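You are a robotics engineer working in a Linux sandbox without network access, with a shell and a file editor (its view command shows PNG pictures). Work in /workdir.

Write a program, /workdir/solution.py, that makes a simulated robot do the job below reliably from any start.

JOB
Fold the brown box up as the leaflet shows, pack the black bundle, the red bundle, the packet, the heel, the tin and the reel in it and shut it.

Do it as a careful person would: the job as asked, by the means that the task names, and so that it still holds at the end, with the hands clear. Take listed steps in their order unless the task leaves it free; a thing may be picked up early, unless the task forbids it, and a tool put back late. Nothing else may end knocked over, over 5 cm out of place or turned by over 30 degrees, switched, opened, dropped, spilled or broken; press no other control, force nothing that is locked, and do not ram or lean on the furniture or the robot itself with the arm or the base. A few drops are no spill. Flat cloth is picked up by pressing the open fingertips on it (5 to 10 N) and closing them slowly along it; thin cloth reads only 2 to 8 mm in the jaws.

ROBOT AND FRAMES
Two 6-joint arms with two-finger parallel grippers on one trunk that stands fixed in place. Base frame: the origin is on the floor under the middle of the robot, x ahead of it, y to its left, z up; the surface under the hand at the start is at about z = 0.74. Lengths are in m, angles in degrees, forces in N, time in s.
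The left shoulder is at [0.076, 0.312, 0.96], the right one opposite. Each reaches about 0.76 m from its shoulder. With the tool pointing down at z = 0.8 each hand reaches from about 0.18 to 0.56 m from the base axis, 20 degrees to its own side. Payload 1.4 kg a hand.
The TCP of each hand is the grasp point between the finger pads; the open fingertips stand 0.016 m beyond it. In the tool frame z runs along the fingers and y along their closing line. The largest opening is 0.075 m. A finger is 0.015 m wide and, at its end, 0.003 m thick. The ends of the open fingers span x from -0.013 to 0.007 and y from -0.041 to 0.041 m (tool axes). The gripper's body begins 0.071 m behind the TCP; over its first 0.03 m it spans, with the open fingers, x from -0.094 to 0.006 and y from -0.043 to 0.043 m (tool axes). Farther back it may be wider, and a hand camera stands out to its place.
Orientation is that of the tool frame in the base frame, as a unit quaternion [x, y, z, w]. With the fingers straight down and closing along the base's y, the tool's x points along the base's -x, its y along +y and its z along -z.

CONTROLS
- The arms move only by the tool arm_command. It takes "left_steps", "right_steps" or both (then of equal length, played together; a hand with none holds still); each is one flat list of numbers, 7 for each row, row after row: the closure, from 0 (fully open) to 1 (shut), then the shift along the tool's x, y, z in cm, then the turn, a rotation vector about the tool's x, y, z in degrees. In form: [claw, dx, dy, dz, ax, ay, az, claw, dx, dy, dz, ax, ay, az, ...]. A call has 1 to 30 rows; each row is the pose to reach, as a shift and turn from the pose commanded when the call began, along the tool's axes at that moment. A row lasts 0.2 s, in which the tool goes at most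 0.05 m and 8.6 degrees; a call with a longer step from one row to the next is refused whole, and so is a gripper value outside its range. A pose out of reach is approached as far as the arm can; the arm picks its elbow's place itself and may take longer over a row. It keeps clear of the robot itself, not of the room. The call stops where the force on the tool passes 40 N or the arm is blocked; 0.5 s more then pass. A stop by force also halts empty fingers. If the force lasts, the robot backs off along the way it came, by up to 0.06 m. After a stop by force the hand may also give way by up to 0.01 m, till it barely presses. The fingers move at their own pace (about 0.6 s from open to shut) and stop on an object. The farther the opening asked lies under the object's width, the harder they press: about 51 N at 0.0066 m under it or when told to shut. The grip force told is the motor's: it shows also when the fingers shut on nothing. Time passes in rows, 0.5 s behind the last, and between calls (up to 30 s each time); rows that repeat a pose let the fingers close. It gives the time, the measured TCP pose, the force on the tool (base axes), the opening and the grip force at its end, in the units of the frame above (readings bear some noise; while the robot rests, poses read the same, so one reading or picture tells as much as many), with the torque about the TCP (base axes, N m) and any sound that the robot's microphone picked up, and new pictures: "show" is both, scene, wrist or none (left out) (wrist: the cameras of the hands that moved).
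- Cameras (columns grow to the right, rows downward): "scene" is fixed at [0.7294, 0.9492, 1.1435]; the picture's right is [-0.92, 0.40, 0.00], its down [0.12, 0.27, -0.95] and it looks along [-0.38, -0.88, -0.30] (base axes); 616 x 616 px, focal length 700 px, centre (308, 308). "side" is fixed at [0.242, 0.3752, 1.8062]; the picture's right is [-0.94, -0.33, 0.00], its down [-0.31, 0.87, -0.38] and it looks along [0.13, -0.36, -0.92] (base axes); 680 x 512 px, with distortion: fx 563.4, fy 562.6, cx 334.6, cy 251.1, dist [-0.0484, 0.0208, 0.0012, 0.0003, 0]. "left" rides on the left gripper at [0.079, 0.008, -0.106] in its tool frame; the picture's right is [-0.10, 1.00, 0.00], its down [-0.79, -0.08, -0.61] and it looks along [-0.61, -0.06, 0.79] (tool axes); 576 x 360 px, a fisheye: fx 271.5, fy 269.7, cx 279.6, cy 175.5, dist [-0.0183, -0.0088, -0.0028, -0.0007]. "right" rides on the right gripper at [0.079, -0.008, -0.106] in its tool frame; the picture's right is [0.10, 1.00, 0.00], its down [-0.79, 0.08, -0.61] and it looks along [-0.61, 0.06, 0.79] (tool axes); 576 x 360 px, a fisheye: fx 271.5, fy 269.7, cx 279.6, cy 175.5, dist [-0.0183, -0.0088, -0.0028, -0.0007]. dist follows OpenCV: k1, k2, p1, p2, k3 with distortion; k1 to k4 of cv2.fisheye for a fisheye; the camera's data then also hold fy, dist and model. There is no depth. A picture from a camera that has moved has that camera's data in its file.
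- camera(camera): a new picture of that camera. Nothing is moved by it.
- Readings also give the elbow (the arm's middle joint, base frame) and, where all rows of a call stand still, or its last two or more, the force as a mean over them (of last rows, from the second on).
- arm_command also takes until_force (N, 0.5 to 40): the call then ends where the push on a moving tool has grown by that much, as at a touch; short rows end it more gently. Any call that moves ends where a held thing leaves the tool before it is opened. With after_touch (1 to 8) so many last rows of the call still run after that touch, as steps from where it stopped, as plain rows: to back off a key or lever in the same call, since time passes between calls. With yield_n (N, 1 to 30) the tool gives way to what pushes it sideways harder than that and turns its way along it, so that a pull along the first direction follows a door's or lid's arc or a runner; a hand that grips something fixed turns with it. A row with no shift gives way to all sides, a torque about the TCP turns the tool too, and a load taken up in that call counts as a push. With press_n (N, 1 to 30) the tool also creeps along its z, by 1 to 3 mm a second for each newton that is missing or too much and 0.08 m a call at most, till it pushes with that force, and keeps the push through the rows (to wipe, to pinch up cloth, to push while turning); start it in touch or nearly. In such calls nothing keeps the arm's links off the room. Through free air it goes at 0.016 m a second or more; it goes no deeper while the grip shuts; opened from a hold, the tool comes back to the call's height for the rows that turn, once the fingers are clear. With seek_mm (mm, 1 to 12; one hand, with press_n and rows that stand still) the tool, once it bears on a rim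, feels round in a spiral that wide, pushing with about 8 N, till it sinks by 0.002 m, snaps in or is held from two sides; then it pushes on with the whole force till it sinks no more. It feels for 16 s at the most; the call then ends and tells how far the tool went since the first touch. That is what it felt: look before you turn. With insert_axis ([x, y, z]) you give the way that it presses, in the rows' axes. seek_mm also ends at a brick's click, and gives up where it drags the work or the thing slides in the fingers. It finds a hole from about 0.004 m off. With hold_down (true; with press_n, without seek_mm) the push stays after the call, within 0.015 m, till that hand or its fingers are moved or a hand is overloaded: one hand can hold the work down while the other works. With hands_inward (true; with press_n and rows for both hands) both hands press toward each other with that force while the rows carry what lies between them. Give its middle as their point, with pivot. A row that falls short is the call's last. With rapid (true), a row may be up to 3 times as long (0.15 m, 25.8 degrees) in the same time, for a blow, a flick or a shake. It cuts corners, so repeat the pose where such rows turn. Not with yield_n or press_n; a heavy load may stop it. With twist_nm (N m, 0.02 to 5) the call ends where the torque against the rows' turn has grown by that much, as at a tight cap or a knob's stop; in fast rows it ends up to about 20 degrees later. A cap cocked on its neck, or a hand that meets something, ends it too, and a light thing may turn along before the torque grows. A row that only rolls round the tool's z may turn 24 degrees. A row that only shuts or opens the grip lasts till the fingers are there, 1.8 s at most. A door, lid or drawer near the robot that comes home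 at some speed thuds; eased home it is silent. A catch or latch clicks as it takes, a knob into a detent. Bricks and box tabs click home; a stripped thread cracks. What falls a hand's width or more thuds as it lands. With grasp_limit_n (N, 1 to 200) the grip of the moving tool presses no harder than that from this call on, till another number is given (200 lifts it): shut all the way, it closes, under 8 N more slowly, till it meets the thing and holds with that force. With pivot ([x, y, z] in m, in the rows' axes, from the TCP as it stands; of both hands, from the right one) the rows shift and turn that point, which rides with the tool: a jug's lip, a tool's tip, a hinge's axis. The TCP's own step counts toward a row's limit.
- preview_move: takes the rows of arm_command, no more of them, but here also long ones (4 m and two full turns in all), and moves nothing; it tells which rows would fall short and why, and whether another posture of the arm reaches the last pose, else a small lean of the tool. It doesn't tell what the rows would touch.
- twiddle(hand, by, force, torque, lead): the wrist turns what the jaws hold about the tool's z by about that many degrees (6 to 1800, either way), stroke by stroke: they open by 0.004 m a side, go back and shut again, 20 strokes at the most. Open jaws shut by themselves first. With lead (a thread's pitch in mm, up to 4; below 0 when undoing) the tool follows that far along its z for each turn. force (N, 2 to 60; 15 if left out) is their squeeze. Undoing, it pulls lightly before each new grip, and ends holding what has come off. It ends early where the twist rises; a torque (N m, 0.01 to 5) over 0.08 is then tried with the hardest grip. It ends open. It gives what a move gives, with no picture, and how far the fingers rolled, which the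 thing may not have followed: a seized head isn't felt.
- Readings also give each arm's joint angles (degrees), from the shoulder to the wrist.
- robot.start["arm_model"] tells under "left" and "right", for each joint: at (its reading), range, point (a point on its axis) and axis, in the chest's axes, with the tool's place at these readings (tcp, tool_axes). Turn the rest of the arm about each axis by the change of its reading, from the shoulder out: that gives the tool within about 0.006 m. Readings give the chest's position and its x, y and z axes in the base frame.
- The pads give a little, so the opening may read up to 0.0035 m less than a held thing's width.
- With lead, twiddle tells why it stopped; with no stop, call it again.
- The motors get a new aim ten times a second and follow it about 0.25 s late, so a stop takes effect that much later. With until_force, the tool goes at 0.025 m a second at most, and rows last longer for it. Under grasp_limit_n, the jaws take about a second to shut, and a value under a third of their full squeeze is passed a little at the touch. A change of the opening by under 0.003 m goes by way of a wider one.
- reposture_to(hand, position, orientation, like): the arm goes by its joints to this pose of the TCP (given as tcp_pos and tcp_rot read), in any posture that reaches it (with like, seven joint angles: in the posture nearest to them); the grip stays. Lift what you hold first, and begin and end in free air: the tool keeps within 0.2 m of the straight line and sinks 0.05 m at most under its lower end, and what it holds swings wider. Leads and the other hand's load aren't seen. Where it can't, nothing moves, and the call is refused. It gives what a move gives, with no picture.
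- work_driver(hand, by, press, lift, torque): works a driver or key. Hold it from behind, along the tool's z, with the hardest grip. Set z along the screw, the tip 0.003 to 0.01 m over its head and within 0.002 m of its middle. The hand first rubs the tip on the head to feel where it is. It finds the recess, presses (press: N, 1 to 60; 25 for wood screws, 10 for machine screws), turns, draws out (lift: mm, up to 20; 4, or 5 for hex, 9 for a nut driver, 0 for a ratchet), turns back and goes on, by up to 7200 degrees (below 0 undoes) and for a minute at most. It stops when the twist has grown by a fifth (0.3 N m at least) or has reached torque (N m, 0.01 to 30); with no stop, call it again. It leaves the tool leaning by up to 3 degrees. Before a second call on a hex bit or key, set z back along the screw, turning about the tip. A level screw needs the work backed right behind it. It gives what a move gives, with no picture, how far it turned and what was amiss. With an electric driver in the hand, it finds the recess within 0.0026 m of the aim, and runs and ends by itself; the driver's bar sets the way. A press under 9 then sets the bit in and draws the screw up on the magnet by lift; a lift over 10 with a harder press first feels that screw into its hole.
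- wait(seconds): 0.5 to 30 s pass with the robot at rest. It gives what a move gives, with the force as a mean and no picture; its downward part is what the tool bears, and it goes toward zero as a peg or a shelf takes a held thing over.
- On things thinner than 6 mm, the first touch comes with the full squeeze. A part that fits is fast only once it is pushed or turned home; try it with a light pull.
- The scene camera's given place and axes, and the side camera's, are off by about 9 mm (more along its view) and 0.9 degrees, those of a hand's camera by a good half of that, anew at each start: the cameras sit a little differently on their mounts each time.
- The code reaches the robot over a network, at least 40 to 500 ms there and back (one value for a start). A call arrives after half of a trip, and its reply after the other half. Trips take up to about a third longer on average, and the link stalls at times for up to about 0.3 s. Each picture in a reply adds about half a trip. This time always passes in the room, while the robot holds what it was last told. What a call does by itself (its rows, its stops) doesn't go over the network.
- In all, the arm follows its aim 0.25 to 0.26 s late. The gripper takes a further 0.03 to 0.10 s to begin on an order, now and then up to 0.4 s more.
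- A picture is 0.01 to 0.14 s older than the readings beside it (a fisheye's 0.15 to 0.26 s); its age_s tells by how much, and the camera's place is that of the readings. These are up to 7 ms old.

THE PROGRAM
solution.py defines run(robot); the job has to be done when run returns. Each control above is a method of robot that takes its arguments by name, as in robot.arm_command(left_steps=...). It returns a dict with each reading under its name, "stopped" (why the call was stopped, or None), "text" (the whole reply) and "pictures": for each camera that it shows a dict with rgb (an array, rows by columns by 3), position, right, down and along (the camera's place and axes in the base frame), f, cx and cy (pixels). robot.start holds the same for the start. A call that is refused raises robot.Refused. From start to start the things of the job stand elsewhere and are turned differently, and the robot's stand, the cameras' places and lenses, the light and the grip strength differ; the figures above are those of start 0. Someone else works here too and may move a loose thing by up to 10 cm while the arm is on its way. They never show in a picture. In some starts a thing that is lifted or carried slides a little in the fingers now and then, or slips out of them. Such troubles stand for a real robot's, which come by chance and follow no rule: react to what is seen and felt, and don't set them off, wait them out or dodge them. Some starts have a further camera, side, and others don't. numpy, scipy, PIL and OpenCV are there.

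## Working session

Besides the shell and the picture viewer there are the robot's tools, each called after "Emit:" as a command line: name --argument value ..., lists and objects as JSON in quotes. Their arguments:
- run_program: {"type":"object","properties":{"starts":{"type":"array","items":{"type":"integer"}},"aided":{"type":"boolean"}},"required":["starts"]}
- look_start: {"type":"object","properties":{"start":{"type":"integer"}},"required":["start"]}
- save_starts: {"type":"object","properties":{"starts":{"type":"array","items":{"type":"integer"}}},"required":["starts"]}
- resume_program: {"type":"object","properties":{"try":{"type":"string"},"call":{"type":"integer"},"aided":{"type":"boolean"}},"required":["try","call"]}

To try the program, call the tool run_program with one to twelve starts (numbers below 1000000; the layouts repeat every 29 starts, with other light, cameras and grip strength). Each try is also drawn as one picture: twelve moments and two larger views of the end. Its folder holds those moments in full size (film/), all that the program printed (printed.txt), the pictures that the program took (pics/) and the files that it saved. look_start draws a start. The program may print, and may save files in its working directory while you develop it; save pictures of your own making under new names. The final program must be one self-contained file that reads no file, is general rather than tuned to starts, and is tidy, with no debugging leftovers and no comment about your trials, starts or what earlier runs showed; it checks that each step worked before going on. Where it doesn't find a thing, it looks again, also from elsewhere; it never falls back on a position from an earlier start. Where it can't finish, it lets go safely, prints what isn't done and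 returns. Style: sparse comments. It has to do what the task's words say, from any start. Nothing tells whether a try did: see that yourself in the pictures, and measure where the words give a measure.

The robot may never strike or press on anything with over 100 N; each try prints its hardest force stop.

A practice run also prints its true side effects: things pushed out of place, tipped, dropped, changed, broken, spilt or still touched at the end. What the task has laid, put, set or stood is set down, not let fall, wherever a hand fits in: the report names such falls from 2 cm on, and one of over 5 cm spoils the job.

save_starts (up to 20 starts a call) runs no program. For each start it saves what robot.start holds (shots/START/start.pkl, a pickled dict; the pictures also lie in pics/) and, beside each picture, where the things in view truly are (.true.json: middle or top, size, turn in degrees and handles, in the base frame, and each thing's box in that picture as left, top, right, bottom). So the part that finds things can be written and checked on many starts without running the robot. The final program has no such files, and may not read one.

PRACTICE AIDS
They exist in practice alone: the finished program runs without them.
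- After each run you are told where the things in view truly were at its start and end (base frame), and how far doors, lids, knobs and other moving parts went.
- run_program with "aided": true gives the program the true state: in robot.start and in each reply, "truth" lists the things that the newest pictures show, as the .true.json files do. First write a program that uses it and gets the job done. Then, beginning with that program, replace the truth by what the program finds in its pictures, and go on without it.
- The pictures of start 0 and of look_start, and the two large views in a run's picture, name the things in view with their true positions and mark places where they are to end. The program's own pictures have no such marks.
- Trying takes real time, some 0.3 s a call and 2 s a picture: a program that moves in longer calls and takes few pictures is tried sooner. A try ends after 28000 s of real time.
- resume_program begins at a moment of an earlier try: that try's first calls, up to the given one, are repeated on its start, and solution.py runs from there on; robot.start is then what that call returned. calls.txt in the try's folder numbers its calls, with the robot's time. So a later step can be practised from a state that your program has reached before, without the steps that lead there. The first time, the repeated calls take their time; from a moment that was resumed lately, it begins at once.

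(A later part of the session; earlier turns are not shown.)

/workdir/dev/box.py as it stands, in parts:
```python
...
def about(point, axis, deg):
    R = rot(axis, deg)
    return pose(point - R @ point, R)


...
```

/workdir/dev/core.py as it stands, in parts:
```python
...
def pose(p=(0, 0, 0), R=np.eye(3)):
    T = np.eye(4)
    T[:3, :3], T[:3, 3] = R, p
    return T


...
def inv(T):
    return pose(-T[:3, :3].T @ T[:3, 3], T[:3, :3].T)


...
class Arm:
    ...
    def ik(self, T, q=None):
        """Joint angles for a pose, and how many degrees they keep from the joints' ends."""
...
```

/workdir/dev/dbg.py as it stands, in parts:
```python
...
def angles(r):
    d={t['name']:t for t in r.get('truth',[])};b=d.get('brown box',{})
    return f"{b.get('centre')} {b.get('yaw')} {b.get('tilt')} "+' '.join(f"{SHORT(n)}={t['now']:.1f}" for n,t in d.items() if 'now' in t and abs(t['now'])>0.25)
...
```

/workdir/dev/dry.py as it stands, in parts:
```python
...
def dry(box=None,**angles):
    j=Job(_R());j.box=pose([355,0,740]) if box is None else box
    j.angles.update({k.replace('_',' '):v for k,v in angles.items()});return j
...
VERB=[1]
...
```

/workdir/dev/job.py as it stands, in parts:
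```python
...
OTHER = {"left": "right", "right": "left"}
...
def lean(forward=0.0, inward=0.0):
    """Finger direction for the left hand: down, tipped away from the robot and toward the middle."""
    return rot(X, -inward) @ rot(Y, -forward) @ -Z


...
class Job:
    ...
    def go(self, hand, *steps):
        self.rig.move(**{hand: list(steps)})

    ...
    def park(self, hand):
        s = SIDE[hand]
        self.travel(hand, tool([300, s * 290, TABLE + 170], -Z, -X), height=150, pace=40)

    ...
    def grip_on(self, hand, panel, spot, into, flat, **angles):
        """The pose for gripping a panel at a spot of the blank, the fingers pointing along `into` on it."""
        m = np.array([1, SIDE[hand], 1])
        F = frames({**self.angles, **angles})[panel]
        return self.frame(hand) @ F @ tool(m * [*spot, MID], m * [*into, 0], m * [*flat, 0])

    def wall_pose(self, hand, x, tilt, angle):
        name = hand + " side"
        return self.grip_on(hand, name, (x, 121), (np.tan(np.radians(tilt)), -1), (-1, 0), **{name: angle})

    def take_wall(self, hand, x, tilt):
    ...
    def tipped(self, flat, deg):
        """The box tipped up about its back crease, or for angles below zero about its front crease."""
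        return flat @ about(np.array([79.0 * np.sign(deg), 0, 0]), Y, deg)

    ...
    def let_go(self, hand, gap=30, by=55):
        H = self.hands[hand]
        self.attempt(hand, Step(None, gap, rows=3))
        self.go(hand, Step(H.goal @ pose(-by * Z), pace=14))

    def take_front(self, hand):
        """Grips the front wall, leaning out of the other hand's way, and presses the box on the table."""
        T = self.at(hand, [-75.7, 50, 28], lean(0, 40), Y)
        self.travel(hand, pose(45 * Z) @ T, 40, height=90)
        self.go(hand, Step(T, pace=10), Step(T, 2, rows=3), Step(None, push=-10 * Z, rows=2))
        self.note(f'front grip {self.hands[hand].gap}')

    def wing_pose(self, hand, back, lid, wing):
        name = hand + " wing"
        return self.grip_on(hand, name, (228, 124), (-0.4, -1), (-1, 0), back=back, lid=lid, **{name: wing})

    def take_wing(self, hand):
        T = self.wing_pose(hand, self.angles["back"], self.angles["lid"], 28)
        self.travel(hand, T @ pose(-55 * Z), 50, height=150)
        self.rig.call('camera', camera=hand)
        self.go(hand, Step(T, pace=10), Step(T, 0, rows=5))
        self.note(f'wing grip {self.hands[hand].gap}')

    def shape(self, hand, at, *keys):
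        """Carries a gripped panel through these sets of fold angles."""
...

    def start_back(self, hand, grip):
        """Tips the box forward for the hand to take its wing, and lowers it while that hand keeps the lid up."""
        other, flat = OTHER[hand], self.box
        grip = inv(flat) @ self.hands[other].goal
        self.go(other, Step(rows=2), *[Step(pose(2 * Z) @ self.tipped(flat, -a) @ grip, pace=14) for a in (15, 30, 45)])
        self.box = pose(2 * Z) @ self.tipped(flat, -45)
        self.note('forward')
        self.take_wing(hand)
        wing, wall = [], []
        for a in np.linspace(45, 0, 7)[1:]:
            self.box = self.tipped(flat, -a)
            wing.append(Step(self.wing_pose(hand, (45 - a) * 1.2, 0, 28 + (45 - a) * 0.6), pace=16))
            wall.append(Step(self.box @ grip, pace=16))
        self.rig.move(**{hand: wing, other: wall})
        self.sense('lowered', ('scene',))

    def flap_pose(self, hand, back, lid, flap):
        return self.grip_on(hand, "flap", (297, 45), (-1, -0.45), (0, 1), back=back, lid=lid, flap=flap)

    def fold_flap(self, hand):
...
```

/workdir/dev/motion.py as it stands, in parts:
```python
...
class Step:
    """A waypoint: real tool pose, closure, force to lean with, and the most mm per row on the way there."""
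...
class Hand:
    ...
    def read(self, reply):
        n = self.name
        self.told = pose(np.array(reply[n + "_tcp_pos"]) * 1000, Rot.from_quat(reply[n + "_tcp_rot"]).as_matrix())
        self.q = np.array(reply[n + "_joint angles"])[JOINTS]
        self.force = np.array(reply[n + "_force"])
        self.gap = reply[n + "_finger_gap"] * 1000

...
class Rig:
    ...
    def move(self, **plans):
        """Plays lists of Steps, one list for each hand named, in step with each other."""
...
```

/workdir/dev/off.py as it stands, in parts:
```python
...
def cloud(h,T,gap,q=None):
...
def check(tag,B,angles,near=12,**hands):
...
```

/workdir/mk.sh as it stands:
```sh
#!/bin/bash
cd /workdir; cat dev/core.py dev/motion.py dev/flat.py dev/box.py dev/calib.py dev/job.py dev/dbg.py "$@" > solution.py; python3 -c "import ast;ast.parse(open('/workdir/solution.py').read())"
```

```bash
cd /workdir && cat dev/flat.py dev/calib.py dev/dbg.py dev/e1.py dev/e2.py; echo ------; cat dev/off.py dev/dry.py; cat /tmp/t.py
```

```text
# ---- the flat blank (box frame: x toward the lid, y to the left, origin under the middle of the bottom)

HALF = [(-181.4, 0), (-181.4, 43), (-184.3, 45), (-184.3, 75), (-181.4, 77), (-181.4, 100.4), (-134.8, 103),
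        (-128.2, 103), (-128.2, 106), (-134.7, 109), (-134.7, 144), (-114, 153.7), (-76, 153.7), (-76, 155.7),
        (76, 155.7), (76, 153.8), (112, 153.8), (131.9, 144), (131.9, 109), (133.5, 102), (142, 117), (158, 131.4),
        (181, 143.5), (255.5, 143.5), (270, 102), (277, 102), (277, 97.8), (318.7, 85.3), (318.7, 0)]
BLANK = np.array(HALF + [(x, -y) for x, y in HALF[-2:0:-1]], float)


def rim_points(outline, gap=5):
    points, normals = [], []
    for a, b in zip(outline, np.roll(outline, -1, 0)):
        length = np.linalg.norm(b - a)
        if length > 11:
            t = (b - a) / length
            for s in np.linspace(3, length - 3, max(2, int(length / gap))):
                points.append([*(a + t * s), 0]), normals.append([-t[1], t[0], 0])
    return np.array(points), np.array(normals)


RIM, RIM_OUT = rim_points(BLANK)


def fit_flat(pic, camera, reaches=(30, 22, 14, 8, 5, 4, 4)):
    """The camera's pose in the box frame from the outline of the flat blank; also the matches and their miss."""
    image = pic.rgb.astype(np.float32)
    brown, light = cv2.GaussianBlur(image[..., 0] - image[..., 2], (0, 0), 0.7), image.mean(-1)
    x, sigma = np.zeros(6), np.array([30, 30, 30, 6, 6, 6.0])
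    for reach in reaches:
        T = camera @ nudge(x)
        P = RIM + np.outer(np.where(((T[:3, 3] - RIM) * RIM_OUT).sum(1) > 0, 0.3, 3.0), Z)
        px = pic.project(P, T)
        along = unit(pic.project(P + np.cross(Z, RIM_OUT), T) - px + 1e-9)
        out = np.c_[-along[:, 1], along[:, 0]]
        out *= np.sign(((pic.project(P + RIM_OUT, T) - px) * out).sum(1))[:, None]
        steps = np.arange(-reach - 4, reach + 4.1, 0.5)
        line = px[:, None] + out[:, None] * steps[:, None]
        b, l = sample(brown, line), sample(light, line)
        k, drop = peak((b[:, :-4] - b[:, 4:])[:, 6:-6])
        i, j = np.arange(len(k)), np.rint(k).astype(int) + 8
        ok = (drop > 12) & (l[i, j + 7] > 0.9 * l[i, j - 7]) & (b[i, j - 7] > 0.2 * l[i, j - 7]) & pic.inside(px)
        ok &= np.abs(k / 2 - reach) < reach - 0.3
        if ok.sum() < 20:
            return camera, 0, 9.0
        found, normal, P = (px + out * (k / 2 - reach)[:, None])[ok], out[ok], P[ok]
        for _ in range(3):
            x, _ = robust_step(lambda v: ((pic.project(P, camera @ nudge(v)) - found) * normal).sum(1), x, sigma,
                               max(0.6, reach / 4))
    miss = np.abs(((pic.project(P, camera @ nudge(x)) - found) * normal).sum(1))
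    return camera @ nudge(x), int((miss < 1).sum()), np.median(miss)


def calibrate(hands, seen, box):
    """Fits the arms' errors and the blank's place to camera poses measured against the blank."""
    n = len(Arm.SIGMA)
    names = list(hands)

    def place(x):
        return box @ pose([x[-3], x[-2], 0], rot(Z, x[-1]))

    def residual(x):
        for i, name in enumerate(names):
            hands[name].arm.set_error(x[i * n:(i + 1) * n])
        B, out = place(x), []
        for name, q, way, camera in seen:
            hand = hands[name]
            D = inv(B @ camera @ inv(hand.mount)) @ hand.arm.real(q, way)
            out.append(np.r_[apply(D, TIP) - TIP, np.degrees(cv2.Rodrigues(D[:3, :3])[0].ravel()) * 3] / 1.3)
        return np.concatenate(out)

    x = np.zeros(n * len(names) + 3)
    sigma = np.r_[np.tile(Arm.SIGMA, len(names)), 30, 30, 5]
    for scale in (10, 3, 1.5, 1.5):
        x, _ = robust_step(residual, x, sigma, scale)
    miss = residual(x).reshape(-1, 6) * 1.3
    return place(x), miss

import pickle
np.set_printoptions(precision=1,suppress=True,linewidth=170)
SHORT=lambda n:n.replace('brown box ','').replace('right ','R').replace('left ','L').replace('front ','f').replace('back ','b').replace('lid ','l').replace(' ','')
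def truth(rig,tag='',cams=('side',),only=None):
    d={}
    for c in cams:
        r=rig.call('camera',camera=c)
        for t in r.get('truth',[]): d[t['name']]=t
    b=d.get('brown box',{})
    print(f'#{rig.calls}',tag,b.get('centre'),b.get('yaw'),b.get('tilt'),' '.join(f"{SHORT(n)}={t['now']:.0f}" for n,t in d.items() if 'now' in t and abs(t['now'])>0.4))
    return d
def say(rig,h,B,tag=''):
    H=rig.hands[h];print('  ',tag,h,'tip',apply(inv(B),H.tip),'goal',apply(inv(B)@H.goal,TIP),'F',H.force,'dq',H.q-H.aim,'gap %.1f'%H.gap)
def load_cal(rig,s):
    B,c=pickle.load(open(f'/workdir/dev/cal_{s}.pkl','rb'))
    for h in HANDS: rig.hands[h].mount=c[h][0];rig.hands[h].arm.set_error(c[h][1])
    return B
def angles(r):
    d={t['name']:t for t in r.get('truth',[])};b=d.get('brown box',{})
    return f"{b.get('centre')} {b.get('yaw')} {b.get('tilt')} "+' '.join(f"{SHORT(n)}={t['now']:.1f}" for n,t in d.items() if 'now' in t and abs(t['now'])>0.25)
def crop(pic,H,at,w=30,h=30,k=4):
    u=pic.project(np.asarray(at,float),H.mount).astype(int)
    return cv2.resize(pic.rgb[u[1]-h:u[1]+h,u[0]-w:u[0]+w],None,fx=k,fy=k,interpolation=cv2.INTER_CUBIC)
def sheet(T,cols,name='m.png'):
    T=T+[T[0]*0]*(-len(T)%cols)
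    cv2.imwrite(name,np.vstack([np.hstack(T[i:i+cols]) for i in range(0,len(T),cols)])[...,::-1])
def look(rig,h,B):
    H=rig.hands[h];p=rig.picture(h);C,n,m=fit_flat(p,inv(B)@H.T@H.mount,(14,8,5,4,4))
    M=C@inv(H.mount)
    return H.T@inv(M),M,p
def _note(self,tag=''):
    print(f'#{self.rig.calls}',tag,angles(self.rig.reply))
_call=Rig.call
def _heard(self,control,**a):
    r=_call(self,control,**a)
    for l in r['text'].split('\n'):
        if any(w in l for w in ('click','sound','thud','heard','crack','micro')): print('   SOUND',self.calls,l[:150])
    return r
Rig.call=_heard
def _sense(self,tag='',cams=()):
    for c in cams: self.rig.call('camera',camera=c)
    d={t['name']:t for t in self.rig.reply.get('truth',[])}
    for n,t in d.items():
        if 'now' in t:
            k=n.replace('brown box ','').replace('lid wing','wing');k={'front wall':'front','wall top':'top','inner wall':'inner','back wall':'back','lid flap':'flap'}.get(k,k)
            if k in self.angles: self.angles[k]=t['now']
    b=d.get('brown box')
    if b:
        yaw=b['yaw']+90
        self.box=pose([b['centre'][0]*1000,b['centre'][1]*1000,740],rot(Z,yaw));self.seen={}
    self.note(tag)
def _save(self,name):
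    r=self.rig.robot;self.rig.robot=None;rep=self.rig.reply;self.rig.reply={k:v for k,v in rep.items() if k!='pictures'}
    pickle.dump((dict(self.__dict__,rig=None,hands=None),dict(self.rig.__dict__,hands=None),{h:(dict(H.__dict__,arm=None),H.arm.__dict__) for h,H in self.hands.items()}),open(name+'.pkl','wb'));self.rig.robot=r
    print('== saved',name,'at call',self.rig.calls)
def restore(robot,path):
    import glob
    a,b,c=pickle.load(open(glob.glob(f'/workdir/runs/{path}.pkl')[0],'rb'))
    j=Job.__new__(Job);j.__dict__=a;j.rig=Rig.__new__(Rig);j.rig.__dict__=b;j.rig.robot=robot;j.hands=j.rig.hands={}
    for h,(u,v) in c.items():
        H=Hand.__new__(Hand);H.__dict__=u;H.arm=Arm.__new__(Arm);H.arm.__dict__=v;j.hands[h]=H
        assert np.abs(np.array(robot.start[h+'_joint angles'])[JOINTS]-H.q).max()<1.2,'wrong moment';H.read(robot.start)
    return j
Job.note,Job.sense,Job.save=_note,_sense,_save
def run(robot):
    j=restore(robot,'036*/c');j.rig.reply=robot.start;j.sense('',('side',))
    g=j.grip=j.take_wall('right',2,-10);j.start_front('right',g,pose([348,0,740]));j.save('d')
    j.raise_front('left',g);j.pin_wall('right');j.sense('pinned',('side',))
    j.roll_front('left');j.park('left');j.sense('',('side','scene'));j.save('e')
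def lid_stage(j):
    j.start_back('left',None)
    j.let_go('right');j.take_front('right');j.sense('',('side',))
    W=j.wing_pose
    j.shape('left',W,(54,0,55),(92,0,60))
    j.shape('left',W,(92,0,60),(48,64,70))
    j.shape('left',W,(48,64,70),(48,32,80),(48,32,138))
    j.shape('left',W,(48,32,138),(48,30,76))
    j.let_go('left',40);j.angles.update({'back':48,'lid':30,'left wing':76});j.sense('',('scene','side'))
    j.let_go('right');j.park('right');j.take_front('left');j.sense('',('side',))
    j.take_wing('right');b,l=j.angles['back'],j.angles['lid']
    j.shape('right',W,(b,l,28),(48,32,138));j.shape('right',W,(48,32,138),(48,30,76))
    j.let_go('right',40);j.angles.update({'right wing':76});j.sense('',('scene','side'))
    j.fold_flap('right');j.park('right');j.let_go('left');j.park('left');j.sense('',('scene','side'))
------
import pickle
exec(''.join(open(f'/workdir/dev/{n}.py').read() for n in ('core','motion','flat','box','calib','job','dbg')))
def start(s): return pickle.load(open(f'/workdir/shots/{s}/start.pkl','rb'))
ST=start(10);HH={h:Hand(h,ST) for h in HANDS}
import json,glob
def things(s):
    d={}
    for f in glob.glob(f'/workdir/shots/{s}/pics/*.true.json'):
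        for t in json.load(open(f))['things']: d[t['name']]=t
    return d
ITEMS=['black bundle','red bundle','packet','heel','tin','reel']
def box_of(d): b=d['brown box'];return pose([b['centre'][0]*1000,b['centre'][1]*1000,740],rot(Z,b['yaw']+90))
from scipy.spatial import cKDTree
def _grid(lo,hi,d=6):
    return np.stack(np.meshgrid(*[np.linspace(a,b,max(2,int((b-a)/d)+1)) for a,b in zip(lo,hi)]),-1).reshape(-1,3)
def _cyl(a,b,r,d=8):
    u=unit(b-a);v=unit(np.cross(u,[.3,.5,.8]));w=np.cross(u,v);t=np.linspace(0,1,int(np.linalg.norm(b-a)/d)+2);ph=np.linspace(0,2*np.pi,int(6.3*r/d)+4)
    return (a+t[:,None,None]*(b-a)+r*(np.cos(ph)[:,None]*v+np.sin(ph)[:,None]*w)).reshape(-1,3)
_F=[]
for z in np.r_[15,12,np.arange(9,-70,-4)]:
    xl=np.interp(-z,[-15,-9.5,2,22,43,55,60,70],[-3,-8,-17,-30,-50,-75,-94,-94]);t=np.interp(-z,[-15,-12,0,12,20,50,70],[2,3.1,5.3,7.4,10.5,23,25])
    for x in np.linspace(7,xl,max(2,int((7-xl)/4))): _F+=[(x,0,z),(x,t*np.interp(x,[-94,7],[.5,1]),z)]
_F=np.array(_F)
def cloud(h,T,gap,q=None):
    arm=HH[h].arm;q,room=arm.ik(T,q);_,P,A=arm.chain(q)
    F=_F+[0,gap/2,0];F=np.r_[F,F*[1,-1,1]]
    C={'tip':F[F[:,2]>-10],'finger':F[F[:,2]<=-10],'body':np.r_[_grid([-94,-43,-95],[6,43,-71],8),_cyl(np.array([-44,0,-95.]),np.array([-44,0,-205.]),31)],
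       'cam':np.r_[_grid([78,-20,-138],[108,20,-104]),_cyl(np.array([-14,0,-131.]),np.array([80,0,-127.]),5)]}
    C={k:apply(T,v) for k,v in C.items()}
    c=P[5]+unit(P[5]-apply(T,[-44,0,0]))*55;up=unit(P[3]-c);c=apply(T,[-44,0,-172.])
    out=A[4]*np.sign(A[4]@(P[4]-c)) 
    C['wrist']=np.r_[_cyl(c+out*35,c+out*100,36),_cyl(P[3]-A[3]*35,P[3]+A[3]*35,35),_cyl(P[3],P[2],30,14)]
    return C,q,room
def panel_dist(P,B,angles):
    out={}
    for n,F in frames(angles).items():
        v=apply(inv(B@F),P)-[0,0,MID];O=np.array(PANELS[n][3],float);E=np.roll(O,-1,0)-O
        t=np.clip(((v[:,None,:2]-O)*E).sum(-1)/(E*E).sum(-1),0,1);d=np.linalg.norm(v[:,None,:2]-O-t[...,None]*E,axis=-1).min(1)
        cr=E[:,0]*(v[:,None,1]-O[:,1])-E[:,1]*(v[:,None,0]-O[:,0]);ins=(cr>=0).all(1)|(cr<=0).all(1)
        out[n]=np.hypot(np.where(ins,0,d),v[:,2]).min()-MID
    return out
def check(tag,B,angles,near=12,**hands):
    cl={};s=tag
    for h,(T,gap) in hands.items():
        C,q,room=cloud(h,T,gap);cl[h]=np.concatenate(list(C.values()));s+=f' | {h[0].upper()} room {room:.0f}'+(f' q{q.round()}' if room<8 else '')
        for k,P in C.items():
            d=np.linalg.norm(np.maximum(np.abs(P-[40,0,830])-[120,420,30],0),axis=1).min()
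            if d<near+8: s+=f' {k}-PLATE {d:.0f}'
            if k!='tip' and P[:,2].min()-740<near: s+=f' {k}-table {P[:,2].min()-740:.0f}'
            for n,d in panel_dist(P,B,angles).items():
                if d<(near if k!='tip' else 3): s+=f' {k}-{SHORT(n)} {d:.0f}'
    if len(cl)==2:
        s+=f" | apart {cKDTree(cl['left']).query(cl['right'])[0].min():.0f}"
    print(s);return cl
def draw(B,angles,cl):
    out=[]
    for ax in ((1,0,2),(0,2,1),(1,2,0)):
        im=np.full((420,520,3),255,np.uint8);c=np.array([380,0,880.]);sg=[-1,-1] if ax[0]==1 else [1,-1]
        f=lambda P:np.int32((np.asarray(P)-c)[:,ax[:2]]*sg*0.8+[260,210])
        for u in f(_grid([-80,-420,800],[160,420,860],20)): cv2.circle(im,tuple(map(int,u)),1,(200,200,200))
        for h,P in cl.items():
            for u in f(P): cv2.circle(im,tuple(map(int,u)),0,(0,0,255) if h=='left' else (0,150,0))
        for n,F in frames(angles).items():
            O=np.array(PANELS[n][3],float);cv2.polylines(im,[f(apply(B@F,np.c_[O,O[:,0]*0+MID]))],True,(200,100,0),2)
        out.append(im)
    return out
# exec after off.py: kinematic dry run of Job methods; prints clearances per move
import inspect,copy
class _R:
    class Refused(Exception): pass
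    start=ST
def dry(box=None,**angles):
    j=Job(_R());j.box=pose([355,0,740]) if box is None else box
    j.angles.update({k.replace('_',' '):v for k,v in angles.items()});return j
_rows=Hand.rows;LOG={}
def _rows2(self,step):
    A=self.goal;out=_rows(self,step);LOG.setdefault(self.name,[]).append((self.aim.copy(),75*(1-self.claw)));return out
Hand.rows=_rows2
VERB=[1]
def _send(self,rows):
    s=''
    for n in rows[0]:
        H=self.hands[n];H.sent=rows[-1][n][0];H.q=H.aim;H.gap=75*(1-H.claw)
    if not LOG: return
    best={}
    def low(k,v): best[k]=min(best.get(k,1e9),v)
    for i in range(max(len(v) for v in LOG.values())):
        cl={}
        for n,H in self.hands.items():
            q,gap=LOG[n][min(i,len(LOG[n])-1)] if n in LOG else (H.q,H.gap)
            C,_,room=cloud(n,H.arm.fk(q),gap,q);cl[n]=np.concatenate(list(C.values()))
            if n in LOG:
                m=np.minimum(q-H.arm.low,H.arm.high-q);low(f'{n[0]}room',m.min()+15)
                for k,P in C.items():
                    low(f'{n[0]}{k}-PLATE',np.linalg.norm(np.maximum(np.abs(P-[40,0,830])-[120,420,30],0),axis=1).min()-15)
                    if k not in('tip','finger'): low(f'{n[0]}{k}-table',P[:,2].min()-740-15)
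        low('apart',cKDTree(cl['left']).query(cl['right'])[0].min()-15)
    f=[x.function for x in inspect.stack()[2:7] if x.function not in('go','move','attempt','<module>','<listcomp>')]
    bad=' '.join(f'{k}={v+15 if "room" not in k else v-15:.0f}' for k,v in best.items() if v<25)
    if bad or VERB[0]>1: print('  ','<'.join(f),list(LOG),bad)
    LOG.clear()
Rig.send=_send
Job.sense=lambda s,*a,**k:None
Job.note=lambda s,*a,**k:None
Rig.call=lambda s,*a,**k:None
exec(open('/workdir/dev/off.py').read());exec(open('/workdir/dev/dry.py').read());exec(open('/workdir/dev/e2.py').read())
base=dict(left_side=90,right_side=90,front=90,top=90,inner=90,left_front_ear=90,right_front_ear=90,left_back_ear=85,right_back_ear=85)
j=dry(pose([355,0,740]),**base);j.park('left');j.park('right');VERB[0]=2
j.take_wall('right',2,-10);lid_stage(j)
```

```bash
cd /workdir && ls runs/042_start10 runs/042_start10/film runs/042_start10/pics; tail -30 runs/042_start10/printed.txt | cut -c1-250; cat start0/pics/000_scene.true.json 2>/dev/null | head -50
```

```text
runs/042_start10:
calls.txt
d.pkl
e.pkl
film
film.png
pics
printed.txt
solution.py

runs/042_start10/film:
00_216s.png
01_216s.png
02_230s.png
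03_242s.png
04_242s.png
05_244s.png
06_244s.png
07_258s.png
08_262s.png
09_278s.png
10_282s.png
11_283s.png

runs/042_start10/pics:
132_scene.json
132_scene.png
133_side.json
133_side.png
143_scene.json
143_scene.png
144_left.json
144_left.png
146_scene.json
146_scene.png
148_side.json
148_side.png
161_side.json
161_side.png
162_scene.json
162_scene.png
176_side.json
176_side.png
177_scene.json
177_scene.png
#132 squeezed 8.4 (np.float64(180.0), array([-73.5,  11.7,  13.1])) [ 0.4  0.2 -0.2] [0.357, -0.01, 0.742] -93.0 0 Rside=91.4 innerwall=103.1 fwall=90.0 walltop=77.3 Lfear=89.6 Rbear=87.1 Rfear=89.6 Lside=88.7
time_s: 267.3
left_tcp_pos: [0.2803, -0.0072, 0.774]
left_tcp_rot: [0.707, 0.668, -0.164, 0.166]
left_force: [0.4, 0.2, -0.2]
left_ft_torque: [-0.03, -0.1, 0.04]
left_finger_gap: 0.0084
left_grasp_force: 34.8
left_joint angles: [51.0, 28.5, 0.0, 121.1, 9.2, 72.9, -39.1]
left_elbow: [0.1521, 0.1857, 1.1924]
right_tcp_pos: [0.3554, -0.1188, 0.7794]
right_tcp_rot: [0.046, 0.992, -0.012, -0.114]
right_force: [0.1, -0.1, 1.2]
right_ft_torque: [0.02, 0.09, 0.0]
right_finger_gap: 0.0021
right_grasp_force: 59.8
right_joint angles: [25.5, 48.3, 0.0, 87.0, 56.9, 85.1, 30.2]
right_elbow: [0.255, -0.209, 1.1347]
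left joints allow a turn about the tool's z of: [80.0, -160.0]
chest position: [0.0, -0.0001, 0.9599]
chest axes: [[1.0, 0.0, 0.0], [0.0, 1.0, 0.0], [0.0, 0.0, 1.0]]
#134 above [0.357, -0.01, 0.742] -93.0 0 Rside=91.3 walltop=78.2 innerwall=100.7 fwall=89.5 Rbear=87.0 Lfear=89.6 Rfear=89.6 Lside=88.6
#135 top 0 [-80.3  15.9  54.3] [-0.4  2.8  5.3] [0.357, -0.01, 0.741] -93.0 0 Rside=91.3 walltop=79.3 innerwall=99.8 fwall=89.5 Lfear=89.6 Rbear=87.0 Rfear=89.6 Lside=88.7
   SOUND 136 heard: click, click
#136 top 6 [-79.5  17.   53.7] [-0.6  1.5 10.4] [0.357, -0.01, 0.742] -93.0 0 Rside=91.3 walltop=80.5 innerwall=98.5 fwall=89.5 Lfear=89.6 Rbear=87.0 Rfear=89.6 Lside=88.7
#137 top 12 [-80.3  17.7  52.7] [-0.7  2.  18.7] [0.357, -0.01, 0.742] -93.0 0 Rside=91.3 walltop=80.5 innerwall=98.5 fwall=89.5 Lfear=89.6 Rbear=87.0 Rfear=89.6 Lside=88.7
#138 top 20 [-84.7  20.   48.6] [-0.8  1.2 24.4] [0.357, -0.01, 0.742] -93.0 0 Rside=91.3 walltop=83.9 innerwall=95.2 fwall=89.5 Lfear=89.6 Rbear=87.0 Rfear=89.6 Lside=88.9
#139 rolled [0.357, -0.01, 0.741] -93.0 0 Rside=91.3 walltop=84.8 Rbear=87.0 Rfear=89.6 innerwall=94.3 fwall=89.4 Lfear=89.6 bwall=0.3
#142  [0.357, -0.01, 0.741] -93.0 0 Rside=91.3 Rbear=87.0 Rfear=89.6 innerwall=94.3 walltop=84.8 fwall=89.4 bwall=0.3 Lbear=78.6
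== saved e at call 142
```

```bash
cd /workdir && python3 -c "
from PIL import Image
a=Image.open('runs/042_start10/pics/176_side.png');b=Image.open('runs/042_start10/pics/177_scene.png')
c=Image.new('RGB',(680+616,616));c.paste(a,(0,0));c.paste(b,(680,0));c.save('/tmp/a.png')"; ls /tmp/*.png | head -30; ls start0/pics; python3 - <<'E'
import json
for t in json.load(open('/workdir/shots/10/pics/000_side.true.json'))['things']: print(json.dumps(t)[:420])
E
```

```text
/tmp/a.png
/tmp/all_scene.png
/tmp/all_side.png
/tmp/b.png
/tmp/left.png
/tmp/mos.png
/tmp/right.png
/tmp/scene.png
/tmp/side.png
000_left.json
000_left.png
000_right.json
000_right.png
000_scene.json
000_scene.png
000_side.json
000_side.png
{"name": "brown box", "centre": [0.392, 0.04, 0.741], "size": [0.213, 0.158, 0.003], "yaw": -90.0, "tilt": 0, "foot_top_z": [0.74, 0.743], "box": [314, 238, 393, 301]}
{"name": "black bundle", "centre": [0.257, 0.29, 0.75], "size": [0.036, 0.107, 0.02], "yaw": 21.0, "tilt": 0, "foot_top_z": [0.74, 0.76], "box": [264, 317, 299, 344]}
{"name": "brown box inside", "top": [0.393, 0.04, 0.743], "size": [0.186, 0.121], "yaw": -90.0}
{"name": "red bundle", "centre": [0.434, -0.251, 0.75], "size": [0.036, 0.107, 0.02], "yaw": -116.0, "tilt": 0, "foot_top_z": [0.74, 0.76], "box": [433, 218, 449, 253]}
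{"name": "packet", "centre": [0.478, 0.25, 0.751], "size": [0.058, 0.04, 0.022], "yaw": 163.0, "tilt": 0, "foot_top_z": [0.74, 0.762], "box": [274, 245, 289, 266]}
{"name": "heel", "centre": [0.68, -0.226, 0.751], "size": [0.05, 0.052, 0.022], "yaw": 73.0, "tilt": 0, "foot_top_z": [0.74, 0.762], "box": [404, 157, 420, 175]}
{"name": "tin", "centre": [0.585, -0.205, 0.75], "size": [0.048, 0.048, 0.02], "yaw": -2.0, "tilt": 0, "foot_top_z": [0.74, 0.76], "box": [406, 186, 421, 202]}
{"name": "reel", "centre": [0.565, 0.24, 0.755], "size": [0.035, 0.035, 0.03], "yaw": 147.0, "tilt": 0, "foot_top_z": [0.74, 0.77], "box": [273, 222, 285, 235]}
{"name": "yellow duster", "centre": [0.373, -0.577, 0.74], "corners": [[0.245, -0.446, 0.741], [0.24, -0.695, 0.741], [0.493, -0.702, 0.741], [0.497, -0.453, 0.741]], "top_z": 0.742, "box": [493, 190, 588, 280]}
{"name": "pink sock", "centre": [0.64, -0.682, 0.743], "corners": [[0.545, -0.839, 0.745], [0.603, -0.845, 0.745], [0.679, -0.491, 0.743], [0.606, -0.509, 0.746]], "top_z": 0.75, "box": [487, 129, 598, 171]}
{"name": "brown box left front ear", "centre": [0.287, 0.172, 0.741], "handles": [[0.265, 0.162, 0.741]], "moves": "turns", "axis": [0.01, 1.0, 0.0], "pivot": [0.317, 0.172, 0.741], "now": -0.0, "shut_open": [90.0, 0.0], "box": [310, 300, 328, 322]}
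{"name": "brown box left side", "centre": [0.392, 0.171, 0.741], "moves": "turns", "axis": [1.0, -0.01, 0.0], "pivot": [0.392, 0.146, 0.741], "now": 0.0, "shut_open": [90.0, 0.0], "box": [300, 252, 324, 303]}
```

View /tmp/a.png

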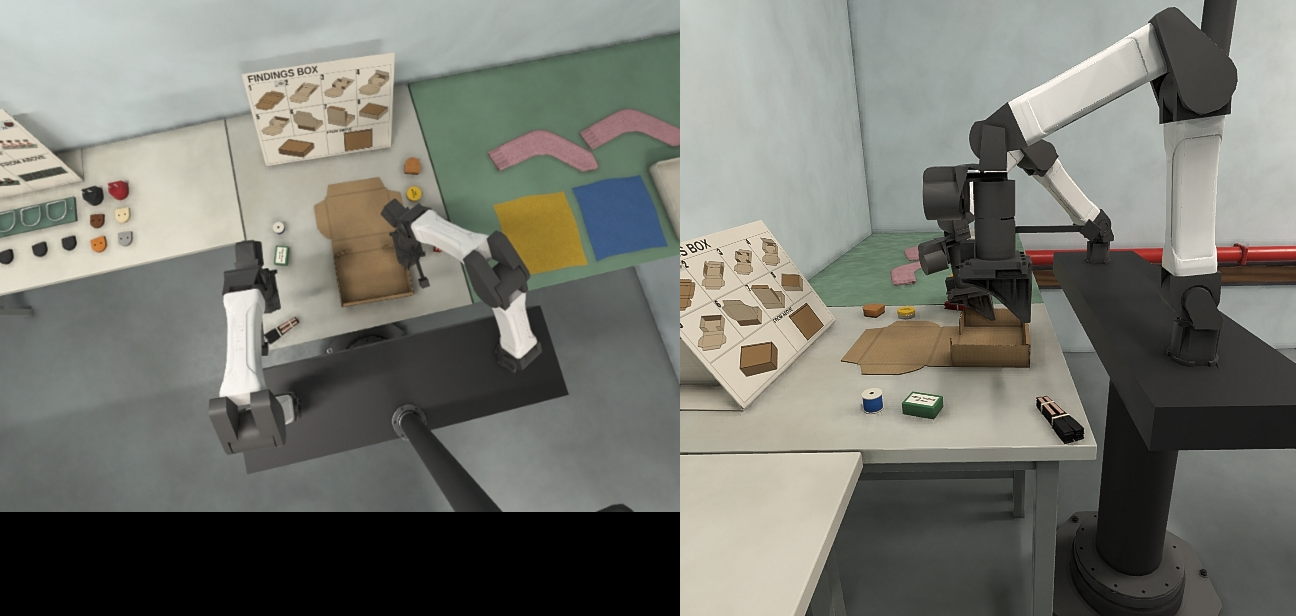

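```bash
cd /workdir && cat > /tmp/t.py <<'E'
exec(open('/workdir/dev/off.py').read());exec(open('/workdir/dev/dry.py').read())
base=dict(left_side=90,right_side=90,front=90,top=90,inner=90,left_front_ear=90,right_front_ear=90,left_back_ear=85,right_back_ear=85)
j=dry(pose([355,0,740]),**base)
def room(h,T):
    q,r=HH[h].arm.ik(T);return r
for cone in (15,25,35,45):
  print('cone',cone,' rows: total, cols: wing',list(range(0,150,15)))
  for back,lid in ((20,0),(35,0),(45,0),(25,35),(45,30),(48,42),(48,57),(92,30),(92,50)):
    s=''
    for w in range(0,150,15):
        T=j.grip_on('left','left wing',(228,124),(-np.tan(np.radians(cone)),-1),(-1,0),back=back,lid=lid,**{'left wing':w})
        s+='%5.0f'%room('left',T)
    print('   ',back,lid,'\t',s)
E
python3 /tmp/t.py
```

```text
cone 15  rows: total, cols: wing [0, 15, 30, 45, 60, 75, 90, 105, 120, 135]
    20 0 	   -99  -99  -99  -99  -99  -99  -99  -99  -99  -99
    35 0 	   -99  -99   32   47   49   44   34    3  -99  -99
    45 0 	   -99   19   33   49   66   62   53   38    8  -99
    25 35 	   -99   20   34   51   61   62   68   52   40  -99
    45 30 	    13   21   36   43   39   40   47   41   29   16
    48 42 	    13   21   35   26   22   23   29   29   16   10
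    48 57 	    14   22   10   -8  -17  -19  -13   -3    4  -45
    92 30 	    15   -0  -41  -64  -72  -72  -71  -81 -109  -21
    92 50 	    12  -54  -81  -90  -92  -93  -96 -102 -112 -121
cone 25  rows: total, cols: wing [0, 15, 30, 45, 60, 75, 90, 105, 120, 135]
    20 0 	   -99  -99  -99  -99  -99  -99  -99  -99  -99  -99
    35 0 	   -99  -99  -99   11   21   16  -99  -99  -99  -99
    45 0 	   -99  -99   29   43   46   44   35   18  -99  -99
    25 35 	   -99   27   39   54   70   72   64   50   27  -99
    45 30 	    19   28   41   54   50   51   57   48   38   14
    48 42 	    23   30   42   33   30   31   37   37   26   22
    48 57 	    25   32   25   17   11   10   17   25   13   -0
    92 30 	    27   12  -12  -40  -51  -51  -48  -49   -6  -45
    92 50 	     7  -40  -72  -84  -87  -88  -91 -100 -114  -26
cone 35  rows: total, cols: wing [0, 15, 30, 45, 60, 75, 90, 105, 120, 135]
    20 0 	   -99  -99  -99  -99  -99  -99  -99  -99  -99  -99
    35 0 	   -99  -99  -99  -99  -99  -99  -99  -99  -99  -99
    45 0 	   -99  -99  -99   17   23   21   10  -99  -99  -99
    25 35 	   -99   12   38   51   55   54   47   34   11  -99
    45 30 	    14   37   47   61   62   63   68   56   38   10
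    48 42 	    34   40   51   43   39   41   46   45   36   29
    48 57 	    36   42   30   24   21   23   28   33   24   17
    92 30 	    27   14    5   -5  -18  -19  -12    8    5  -33
    92 50 	     5  -25  -60  -74  -78  -78  -80  -89 -114  -17
cone 45  rows: total, cols: wing [0, 15, 30, 45, 60, 75, 90, 105, 120, 135]
    20 0 	   -99  -99  -99  -99  -99  -99  -99  -99  -99  -99
    35 0 	   -99  -99  -99  -99  -99  -99  -99  -99  -99  -99
    45 0 	   -99  -99  -99  -99  -99  -99  -99  -99  -99  -99
    25 35 	   -99  -99   17   30   36   35   29   15  -99  -99
    45 30 	     8   32   48   58   62   61   55   44   28    5
    48 42 	    40   49   58   54   51   52   56   54   46   29
    48 57 	    45   47   38   32   30   31   36   42   34   26
    92 30 	    28   18   11    7    7   10   15   22   16   -0
    92 50 	     4   -5  -37  -54  -59  -60  -58  -59  -82  -33
```

```bash
cd /workdir && python3 - <<'E'
s=open('dev/job.py').read()
a=s.index("    def start_back(self");b=s.index("    def flap_pose")
s=s[:a]+'''    def start_back(self, hand):
        """Tips the box forward for the hand to take its wing, and lowers it while that hand keeps the lid up."""
        other, flat = OTHER[hand], self.box
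        grip = inv(flat) @ self.hands[other].goal

        def at(a):
            return pose([max(0, a - 12) * 1.1, 0, min(a / 4, 3)]) @ self.tipped(flat, -a)

        self.go(other, Step(rows=2), *[Step(at(a) @ grip, pace=14) for a in (12, 30, 45)])
        self.box = at(45)
        self.note('forward')
        self.take_wing(hand)
        wing, wall = [], []
        for t in np.linspace(0, 1, 7)[1:]:
            self.box = at(45 * (1 - t))
            wing.append(Step(self.wing_pose(hand, 30 * t, 40 * t, 28 + 50 * t), pace=16))
            wall.append(Step(self.box @ grip, pace=16))
        self.rig.move(**{hand: wing, other: wall})
        self.go(other, Step(None, push=-8 * Z, rows=2))
        self.sense('lowered', ('scene',))

'''+s[b:]
open('dev/job.py','w').write(s)
E
cat > dev/e2.py <<'E'
def first_wing(j):
    W=j.wing_pose
    j.start_back('left')
    j.shape('left',W,(30,40,78),(0,78,78))
    j.shape('left',W,(0,78,78),(50,32,85))
    j.shape('left',W,(50,32,85),(48,34,142));j.sense('',('scene',))
    j.shape('left',W,(48,34,142),(26,40,78))
    j.let_go('left',40);j.angles.update({'back':26,'lid':40,'left wing':78});j.sense('',('scene','side'))
def second_wing(j):
    W=j.wing_pose
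    j.let_go('right');j.park('right');j.take_front('left');j.sense('',('side',))
    j.take_wing('right');b,l=j.angles['back'],j.angles['lid']
    j.shape('right',W,(b,l,28),(0,96,28));j.shape('right',W,(0,96,28),(60,40,28));j.shape('right',W,(60,40,28),(40,45,70),(40,45,142));j.sense('',('scene',))
    j.shape('right',W,(40,45,142),(30,50,78))
    j.let_go('right',40);j.angles.update({'back':30,'lid':50,'right wing':76});j.sense('',('scene','side'))
def flap(j):
    j.fold_flap('right');j.park('right');j.let_go('left');j.park('left');j.sense('',('scene','side'))
E
cat > /tmp/t.py <<'E'
exec(open('/workdir/dev/off.py').read());exec(open('/workdir/dev/dry.py').read());exec(open('/workdir/dev/e2.py').read())
base=dict(left_side=90,right_side=90,front=90,top=90,inner=90,left_front_ear=90,right_front_ear=90,left_back_ear=85,right_back_ear=85)
j=dry(pose([355,0,740]),**base);j.park('left');j.park('right');VERB[0]=1
_sh=Job.shape
def sh(s,hand,at,*keys):
    _sh(s,hand,at,*keys);k=keys[-1];s.angles.update({'back':k[0],'lid':k[1],(hand+' wing' if at==s.wing_pose else 'flap'):k[2]})
    check(str(k),s.box,s.angles,**{h:(H.goal,H.gap) for h,H in s.hands.items()})
Job.shape=sh
j.take_wall('right',2,-10);first_wing(j);second_wing(j);flap(j)
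E
python3 /tmp/t.py
```

```text
   travel<park ['left'] lroom=8
 wall grip 0.0 [  2.  106.5  16. ] [   2.  -106.5   16. ]
   start_back<first_wing ['right'] rcam-PLATE=31Traceback (most recent call last):
  File "/tmp/t.py", line 9, in <module>
    j.take_wall('right',2,-10);first_wing(j);second_wing(j);flap(j)
                               ~~~~~~~~~~^^^
  File "<string>", line 3, in first_wing
  File "<string>", line 883, in start_back
  File "<string>", line 858, in take_wing
  File "<string>", line 606, in travel
  File "<string>", line 582, in go
  File "<string>", line 366, in move
  File "<string>", line 11, in _rows2
  File "<string>", line 324, in rows
Failed: the left arm cannot reach [ 520.  177. 1010.] [ -0.  61.  16.  98.  35. -36.] -99.0
```

```bash
cd /workdir && cat > /tmp/u.py <<'E'
exec(open('/workdir/dev/off.py').read());exec(open('/workdir/dev/dry.py').read())
base=dict(left_side=90,right_side=90,front=90,top=90,inner=90,left_front_ear=90,right_front_ear=90,left_back_ear=85,right_back_ear=85)
flat=pose([355,0,740]);j=dry(flat,**base)
def room(h,T):
    q,r=HH[h].arm.ik(T);return r
g=inv(flat)@j.wall_pose('right',2,-10,90)
for tip,out in ((20,0),(25,0),(30,10),(35,15),(40,25),(45,30)):
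  B=pose([out,0,3])@j.tipped(flat,-tip);j.box=B
  C,_,_=cloud('right',B@g,2);print('tip',tip,'out',out,'plate',min(np.linalg.norm(np.maximum(np.abs(P-[40,0,830])-[120,420,30],0),axis=1).min() for P in C.values()).round())
  for xs in (228,205):
   for cone in (10,22):
    s=''
    for w in (20,30,40,50,60):
        T=j.grip_on('left','left wing',(xs,124),(-np.tan(np.radians(cone)),-1),(-1,0),back=0,lid=0,**{'left wing':w})
        s+='%5.0f/%-4.0f'%(room('left',T),room('left',T@pose(-35*Z)))
    print('     ',xs,cone,'\t',s)
E
python3 /tmp/u.py
```

```text
tip 20 out 0 plate 67.0
      228 10 	   -99/-99   -99/-99     6/-99    13/5      10/1   
      228 22 	   -99/-99   -99/-99   -99/-99   -99/-99   -99/-99 
      205 10 	   -99/-99    24/12     30/22     31/25     29/24  
      205 22 	   -99/-99   -99/-99   -99/-99   -99/-99   -99/-99 
tip 25 out 0 plate 54.0
      228 10 	   -99/-99    23/13     30/23     32/26     30/25  
      228 22 	   -99/-99   -99/-99   -99/-99   -99/-99   -99/-99 
      205 10 	    20/4      30/24     38/31     39/33     38/32  
      205 22 	   -99/-99   -99/-99   -99/-99   -99/-99   -99/-99 
tip 30 out 10 plate 50.0
      228 10 	    16/-99    30/21     37/29     38/32     36/31  
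      228 22 	   -99/-99   -99/-99   -99/-99   -99/-99   -99/-99 
      205 10 	    20/13     30/30     41/36     44/39     43/38  
      205 22 	   -99/-99   -99/-99     7/-99    13/2      14/4   
tip 35 out 15 plate 41.0
      228 10 	    21/12     31/29     41/37     45/39     43/38  
      228 22 	   -99/-99   -99/-99    -0/-99    12/-99    13/2   
      205 10 	    21/20     31/30     42/40     50/45     49/44  
      205 22 	   -99/-99     9/-99    19/10     23/16     24/17  
tip 40 out 25 plate 36.0
      228 10 	    21/19     31/30     42/40     50/44     49/44  
      228 22 	   -99/-99     4/-99    17/7      22/14     22/15  
      205 10 	    21/20     31/30     42/40     54/50     54/49  
      205 22 	    -3/-99    17/6      26/18     30/23     30/24  
tip 45 out 30 plate 25.0
      228 10 	    21/20     31/30     43/41     55/50     54/49  
      228 22 	    -5/-99    17/6      26/18     30/23     31/24  
      205 10 	    21/20     31/30     43/41     55/53     59/54  
      205 22 	    11/-4     26/16     33/26     37/30     37/31  
```

```bash
cd /workdir && sed -i 's/(228, 124), (-0.4, -1), (-1, 0)/(212, 126), (-0.22, -1), (-1, 0)/; s/self.angles\["lid"\], 28)/self.angles["lid"], 36)/; s/T @ pose(-55 \* Z), 50, height=150/T @ pose(-45 * Z), 55, height=150/; s/for a in (12, 30, 45)\]/for a in (12, 32)]/; s/self.box = at(45)$/self.box = at(32)/; s/at(45 \* (1 - t))/at(32 * (1 - t))/; s/30 \* t, 40 \* t, 28 + 50 \* t/25 * t, 40 * t, 36 + 42 * t/; s/max(0, a - 12) \* 1.1/max(0, a - 12) * 0.6/' dev/job.py && sed -i 's/(30,40,78)/(25,40,78)/; s/,28)/,36)/g' dev/e2.py && python3 /tmp/t.py
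```

```text
   travel<park ['left'] lroom=8
 wall grip 0.0 [  2.  106.5  16. ] [   2.  -106.5   16. ]
(0, 78, 78) | L room 35 tip-Lwing -1 finger-Lwing 0 cam-Lside 8 | R room 38 tip-Rside -1 finger-Rside 1 wrist-lid -1 wrist-flap -1 wrist-Rwing 8 | apart 146
(50, 32, 85) | L room 31 tip-Lwing -1 finger-Lwing 0 | R room 38 tip-Rside -1 finger-lid 3 finger-Rside 1 finger-Rwing 3 body-lid 2 body-Rwing 2 wrist-lid -1 wrist-flap -1 wrist-Rwing -1 | apart 143Traceback (most recent call last):
  File "/tmp/t.py", line 9, in <module>
    j.take_wall('right',2,-10);first_wing(j);second_wing(j);flap(j)
                               ~~~~~~~~~~^^^
  File "<string>", line 6, in first_wing
  File "/tmp/t.py", line 6, in sh
    _sh(s,hand,at,*keys);k=keys[-1];s.angles.update({'back':k[0],'lid':k[1],(hand+' wing' if at==s.wing_pose else 'flap'):k[2]})
    ~~~^^^^^^^^^^^^^^^^^
  File "<string>", line 869, in shape
  File "<string>", line 582, in go
  File "<string>", line 366, in move
  File "<string>", line 11, in _rows2
  File "<string>", line 324, in rows
Failed: the left arm cannot reach [457.  73. 870.] [ 48.  66.  48.  99. 159. 119.] -11.345960288881926
```

```bash
cd /workdir && cat > /tmp/u.py <<'E'
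exec(open('/workdir/dev/off.py').read());exec(open('/workdir/dev/dry.py').read())
base=dict(left_side=90,right_side=90,front=90,top=90,inner=90,left_front_ear=90,right_front_ear=90,left_back_ear=85,right_back_ear=85)
flat=pose([355,0,740]);j=dry(flat,**base)
def room(h,T):
    q,r=HH[h].arm.ik(T);return r
g=inv(flat)@j.at('left',[-75.7,50,28],lean(0,35),Y)
for tip,out,yaw in ((25,10,0),(25,10,25),(30,20,20),(30,20,30),(35,25,20),(40,30,15),(40,30,25)):
  B=pose([out,0,6])@about(flat[:3,3]-79*X,Z,-yaw)@j.tipped(flat,-tip);j.box=B
  C,_,r=cloud('left',B@g,6);print('tip',tip,'out',out,'yaw',yaw,'room %.0f'%r,'plate',{k:np.linalg.norm(np.maximum(np.abs(P-[40,0,830])-[120,420,30],0),axis=1).min().round() for k,P in C.items()})
  for xs in (222,):
   for cone in (22,32):
    s=''
    for w in (10,20,30,40,50):
        T=j.grip_on('right','right wing',(xs,124),(-np.tan(np.radians(cone)),-1),(-1,0),back=0,lid=0,**{'right wing':w})
        s+='%5.0f/%-4.0f'%(room('right',T),room('right',T@pose(-45*Z)))
    print('     ',xs,cone,'\t',s)
E
python3 /tmp/u.py | sed 's/np.float64//g'
```

```text
tip 25 out 10 yaw 0 room 19 plate {'tip': (96.0), 'finger': (54.0), 'body': (26.0), 'cam': (64.0), 'wrist': (92.0)}
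      222 22 	   -99/-99   -99/-99   -99/-99   -99/-99   -99/-99 
      222 32 	   -99/-99   -99/-99   -99/-99   -99/-99   -99/-99 
tip 25 out 10 yaw 25 room 27 plate {'tip': (117.0), 'finger': (68.0), 'body': (44.0), 'cam': (119.0), 'wrist': (108.0)}
      222 22 	    16/0      24/19     34/28     42/31     40/30  
      222 32 	    -8/-99     9/-7     17/4      21/9      21/10  
tip 30 out 20 yaw 20 room 21 plate {'tip': (119.0), 'finger': (62.0), 'body': (37.0), 'cam': (104.0), 'wrist': (88.0)}
      222 22 	    14/-7     26/14     35/24     39/28     37/28  
      222 32 	   -99/-99     2/-22    12/-3     16/4      17/6   
tip 30 out 20 yaw 30 room 26 plate {'tip': (128.0), 'finger': (71.0), 'body': (49.0), 'cam': (129.0), 'wrist': (103.0)}
      222 22 	    17/16     26/26     36/35     46/40     47/38  
      222 32 	    11/-6     24/9      30/17     31/20     30/20  
tip 35 out 25 yaw 20 room 17 plate {'tip': (120.0), 'finger': (57.0), 'body': (29.0), 'cam': (97.0), 'wrist': (73.0)}
      222 22 	    18/1      27/20     36/29     43/33     41/32  
      222 32 	    -7/-99    10/-6     18/5      22/11     22/12  
tip 40 out 30 yaw 15 room 13 plate {'tip': (117.0), 'finger': (48.0), 'body': (18.0), 'cam': (78.0), 'wrist': (56.0)}
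      222 22 	    15/-6     28/16     37/27     41/31     41/32  
      222 32 	   -16/-99     5/-13    15/2      20/9      21/11  
tip 40 out 30 yaw 25 room 16 plate {'tip': (127.0), 'finger': (57.0), 'body': (32.0), 'cam': (104.0), 'wrist': (62.0)}
      222 22 	    20/18     29/27     39/37     50/41     49/40  
      222 32 	    14/-3     26/11     31/19     33/22     32/22  
```

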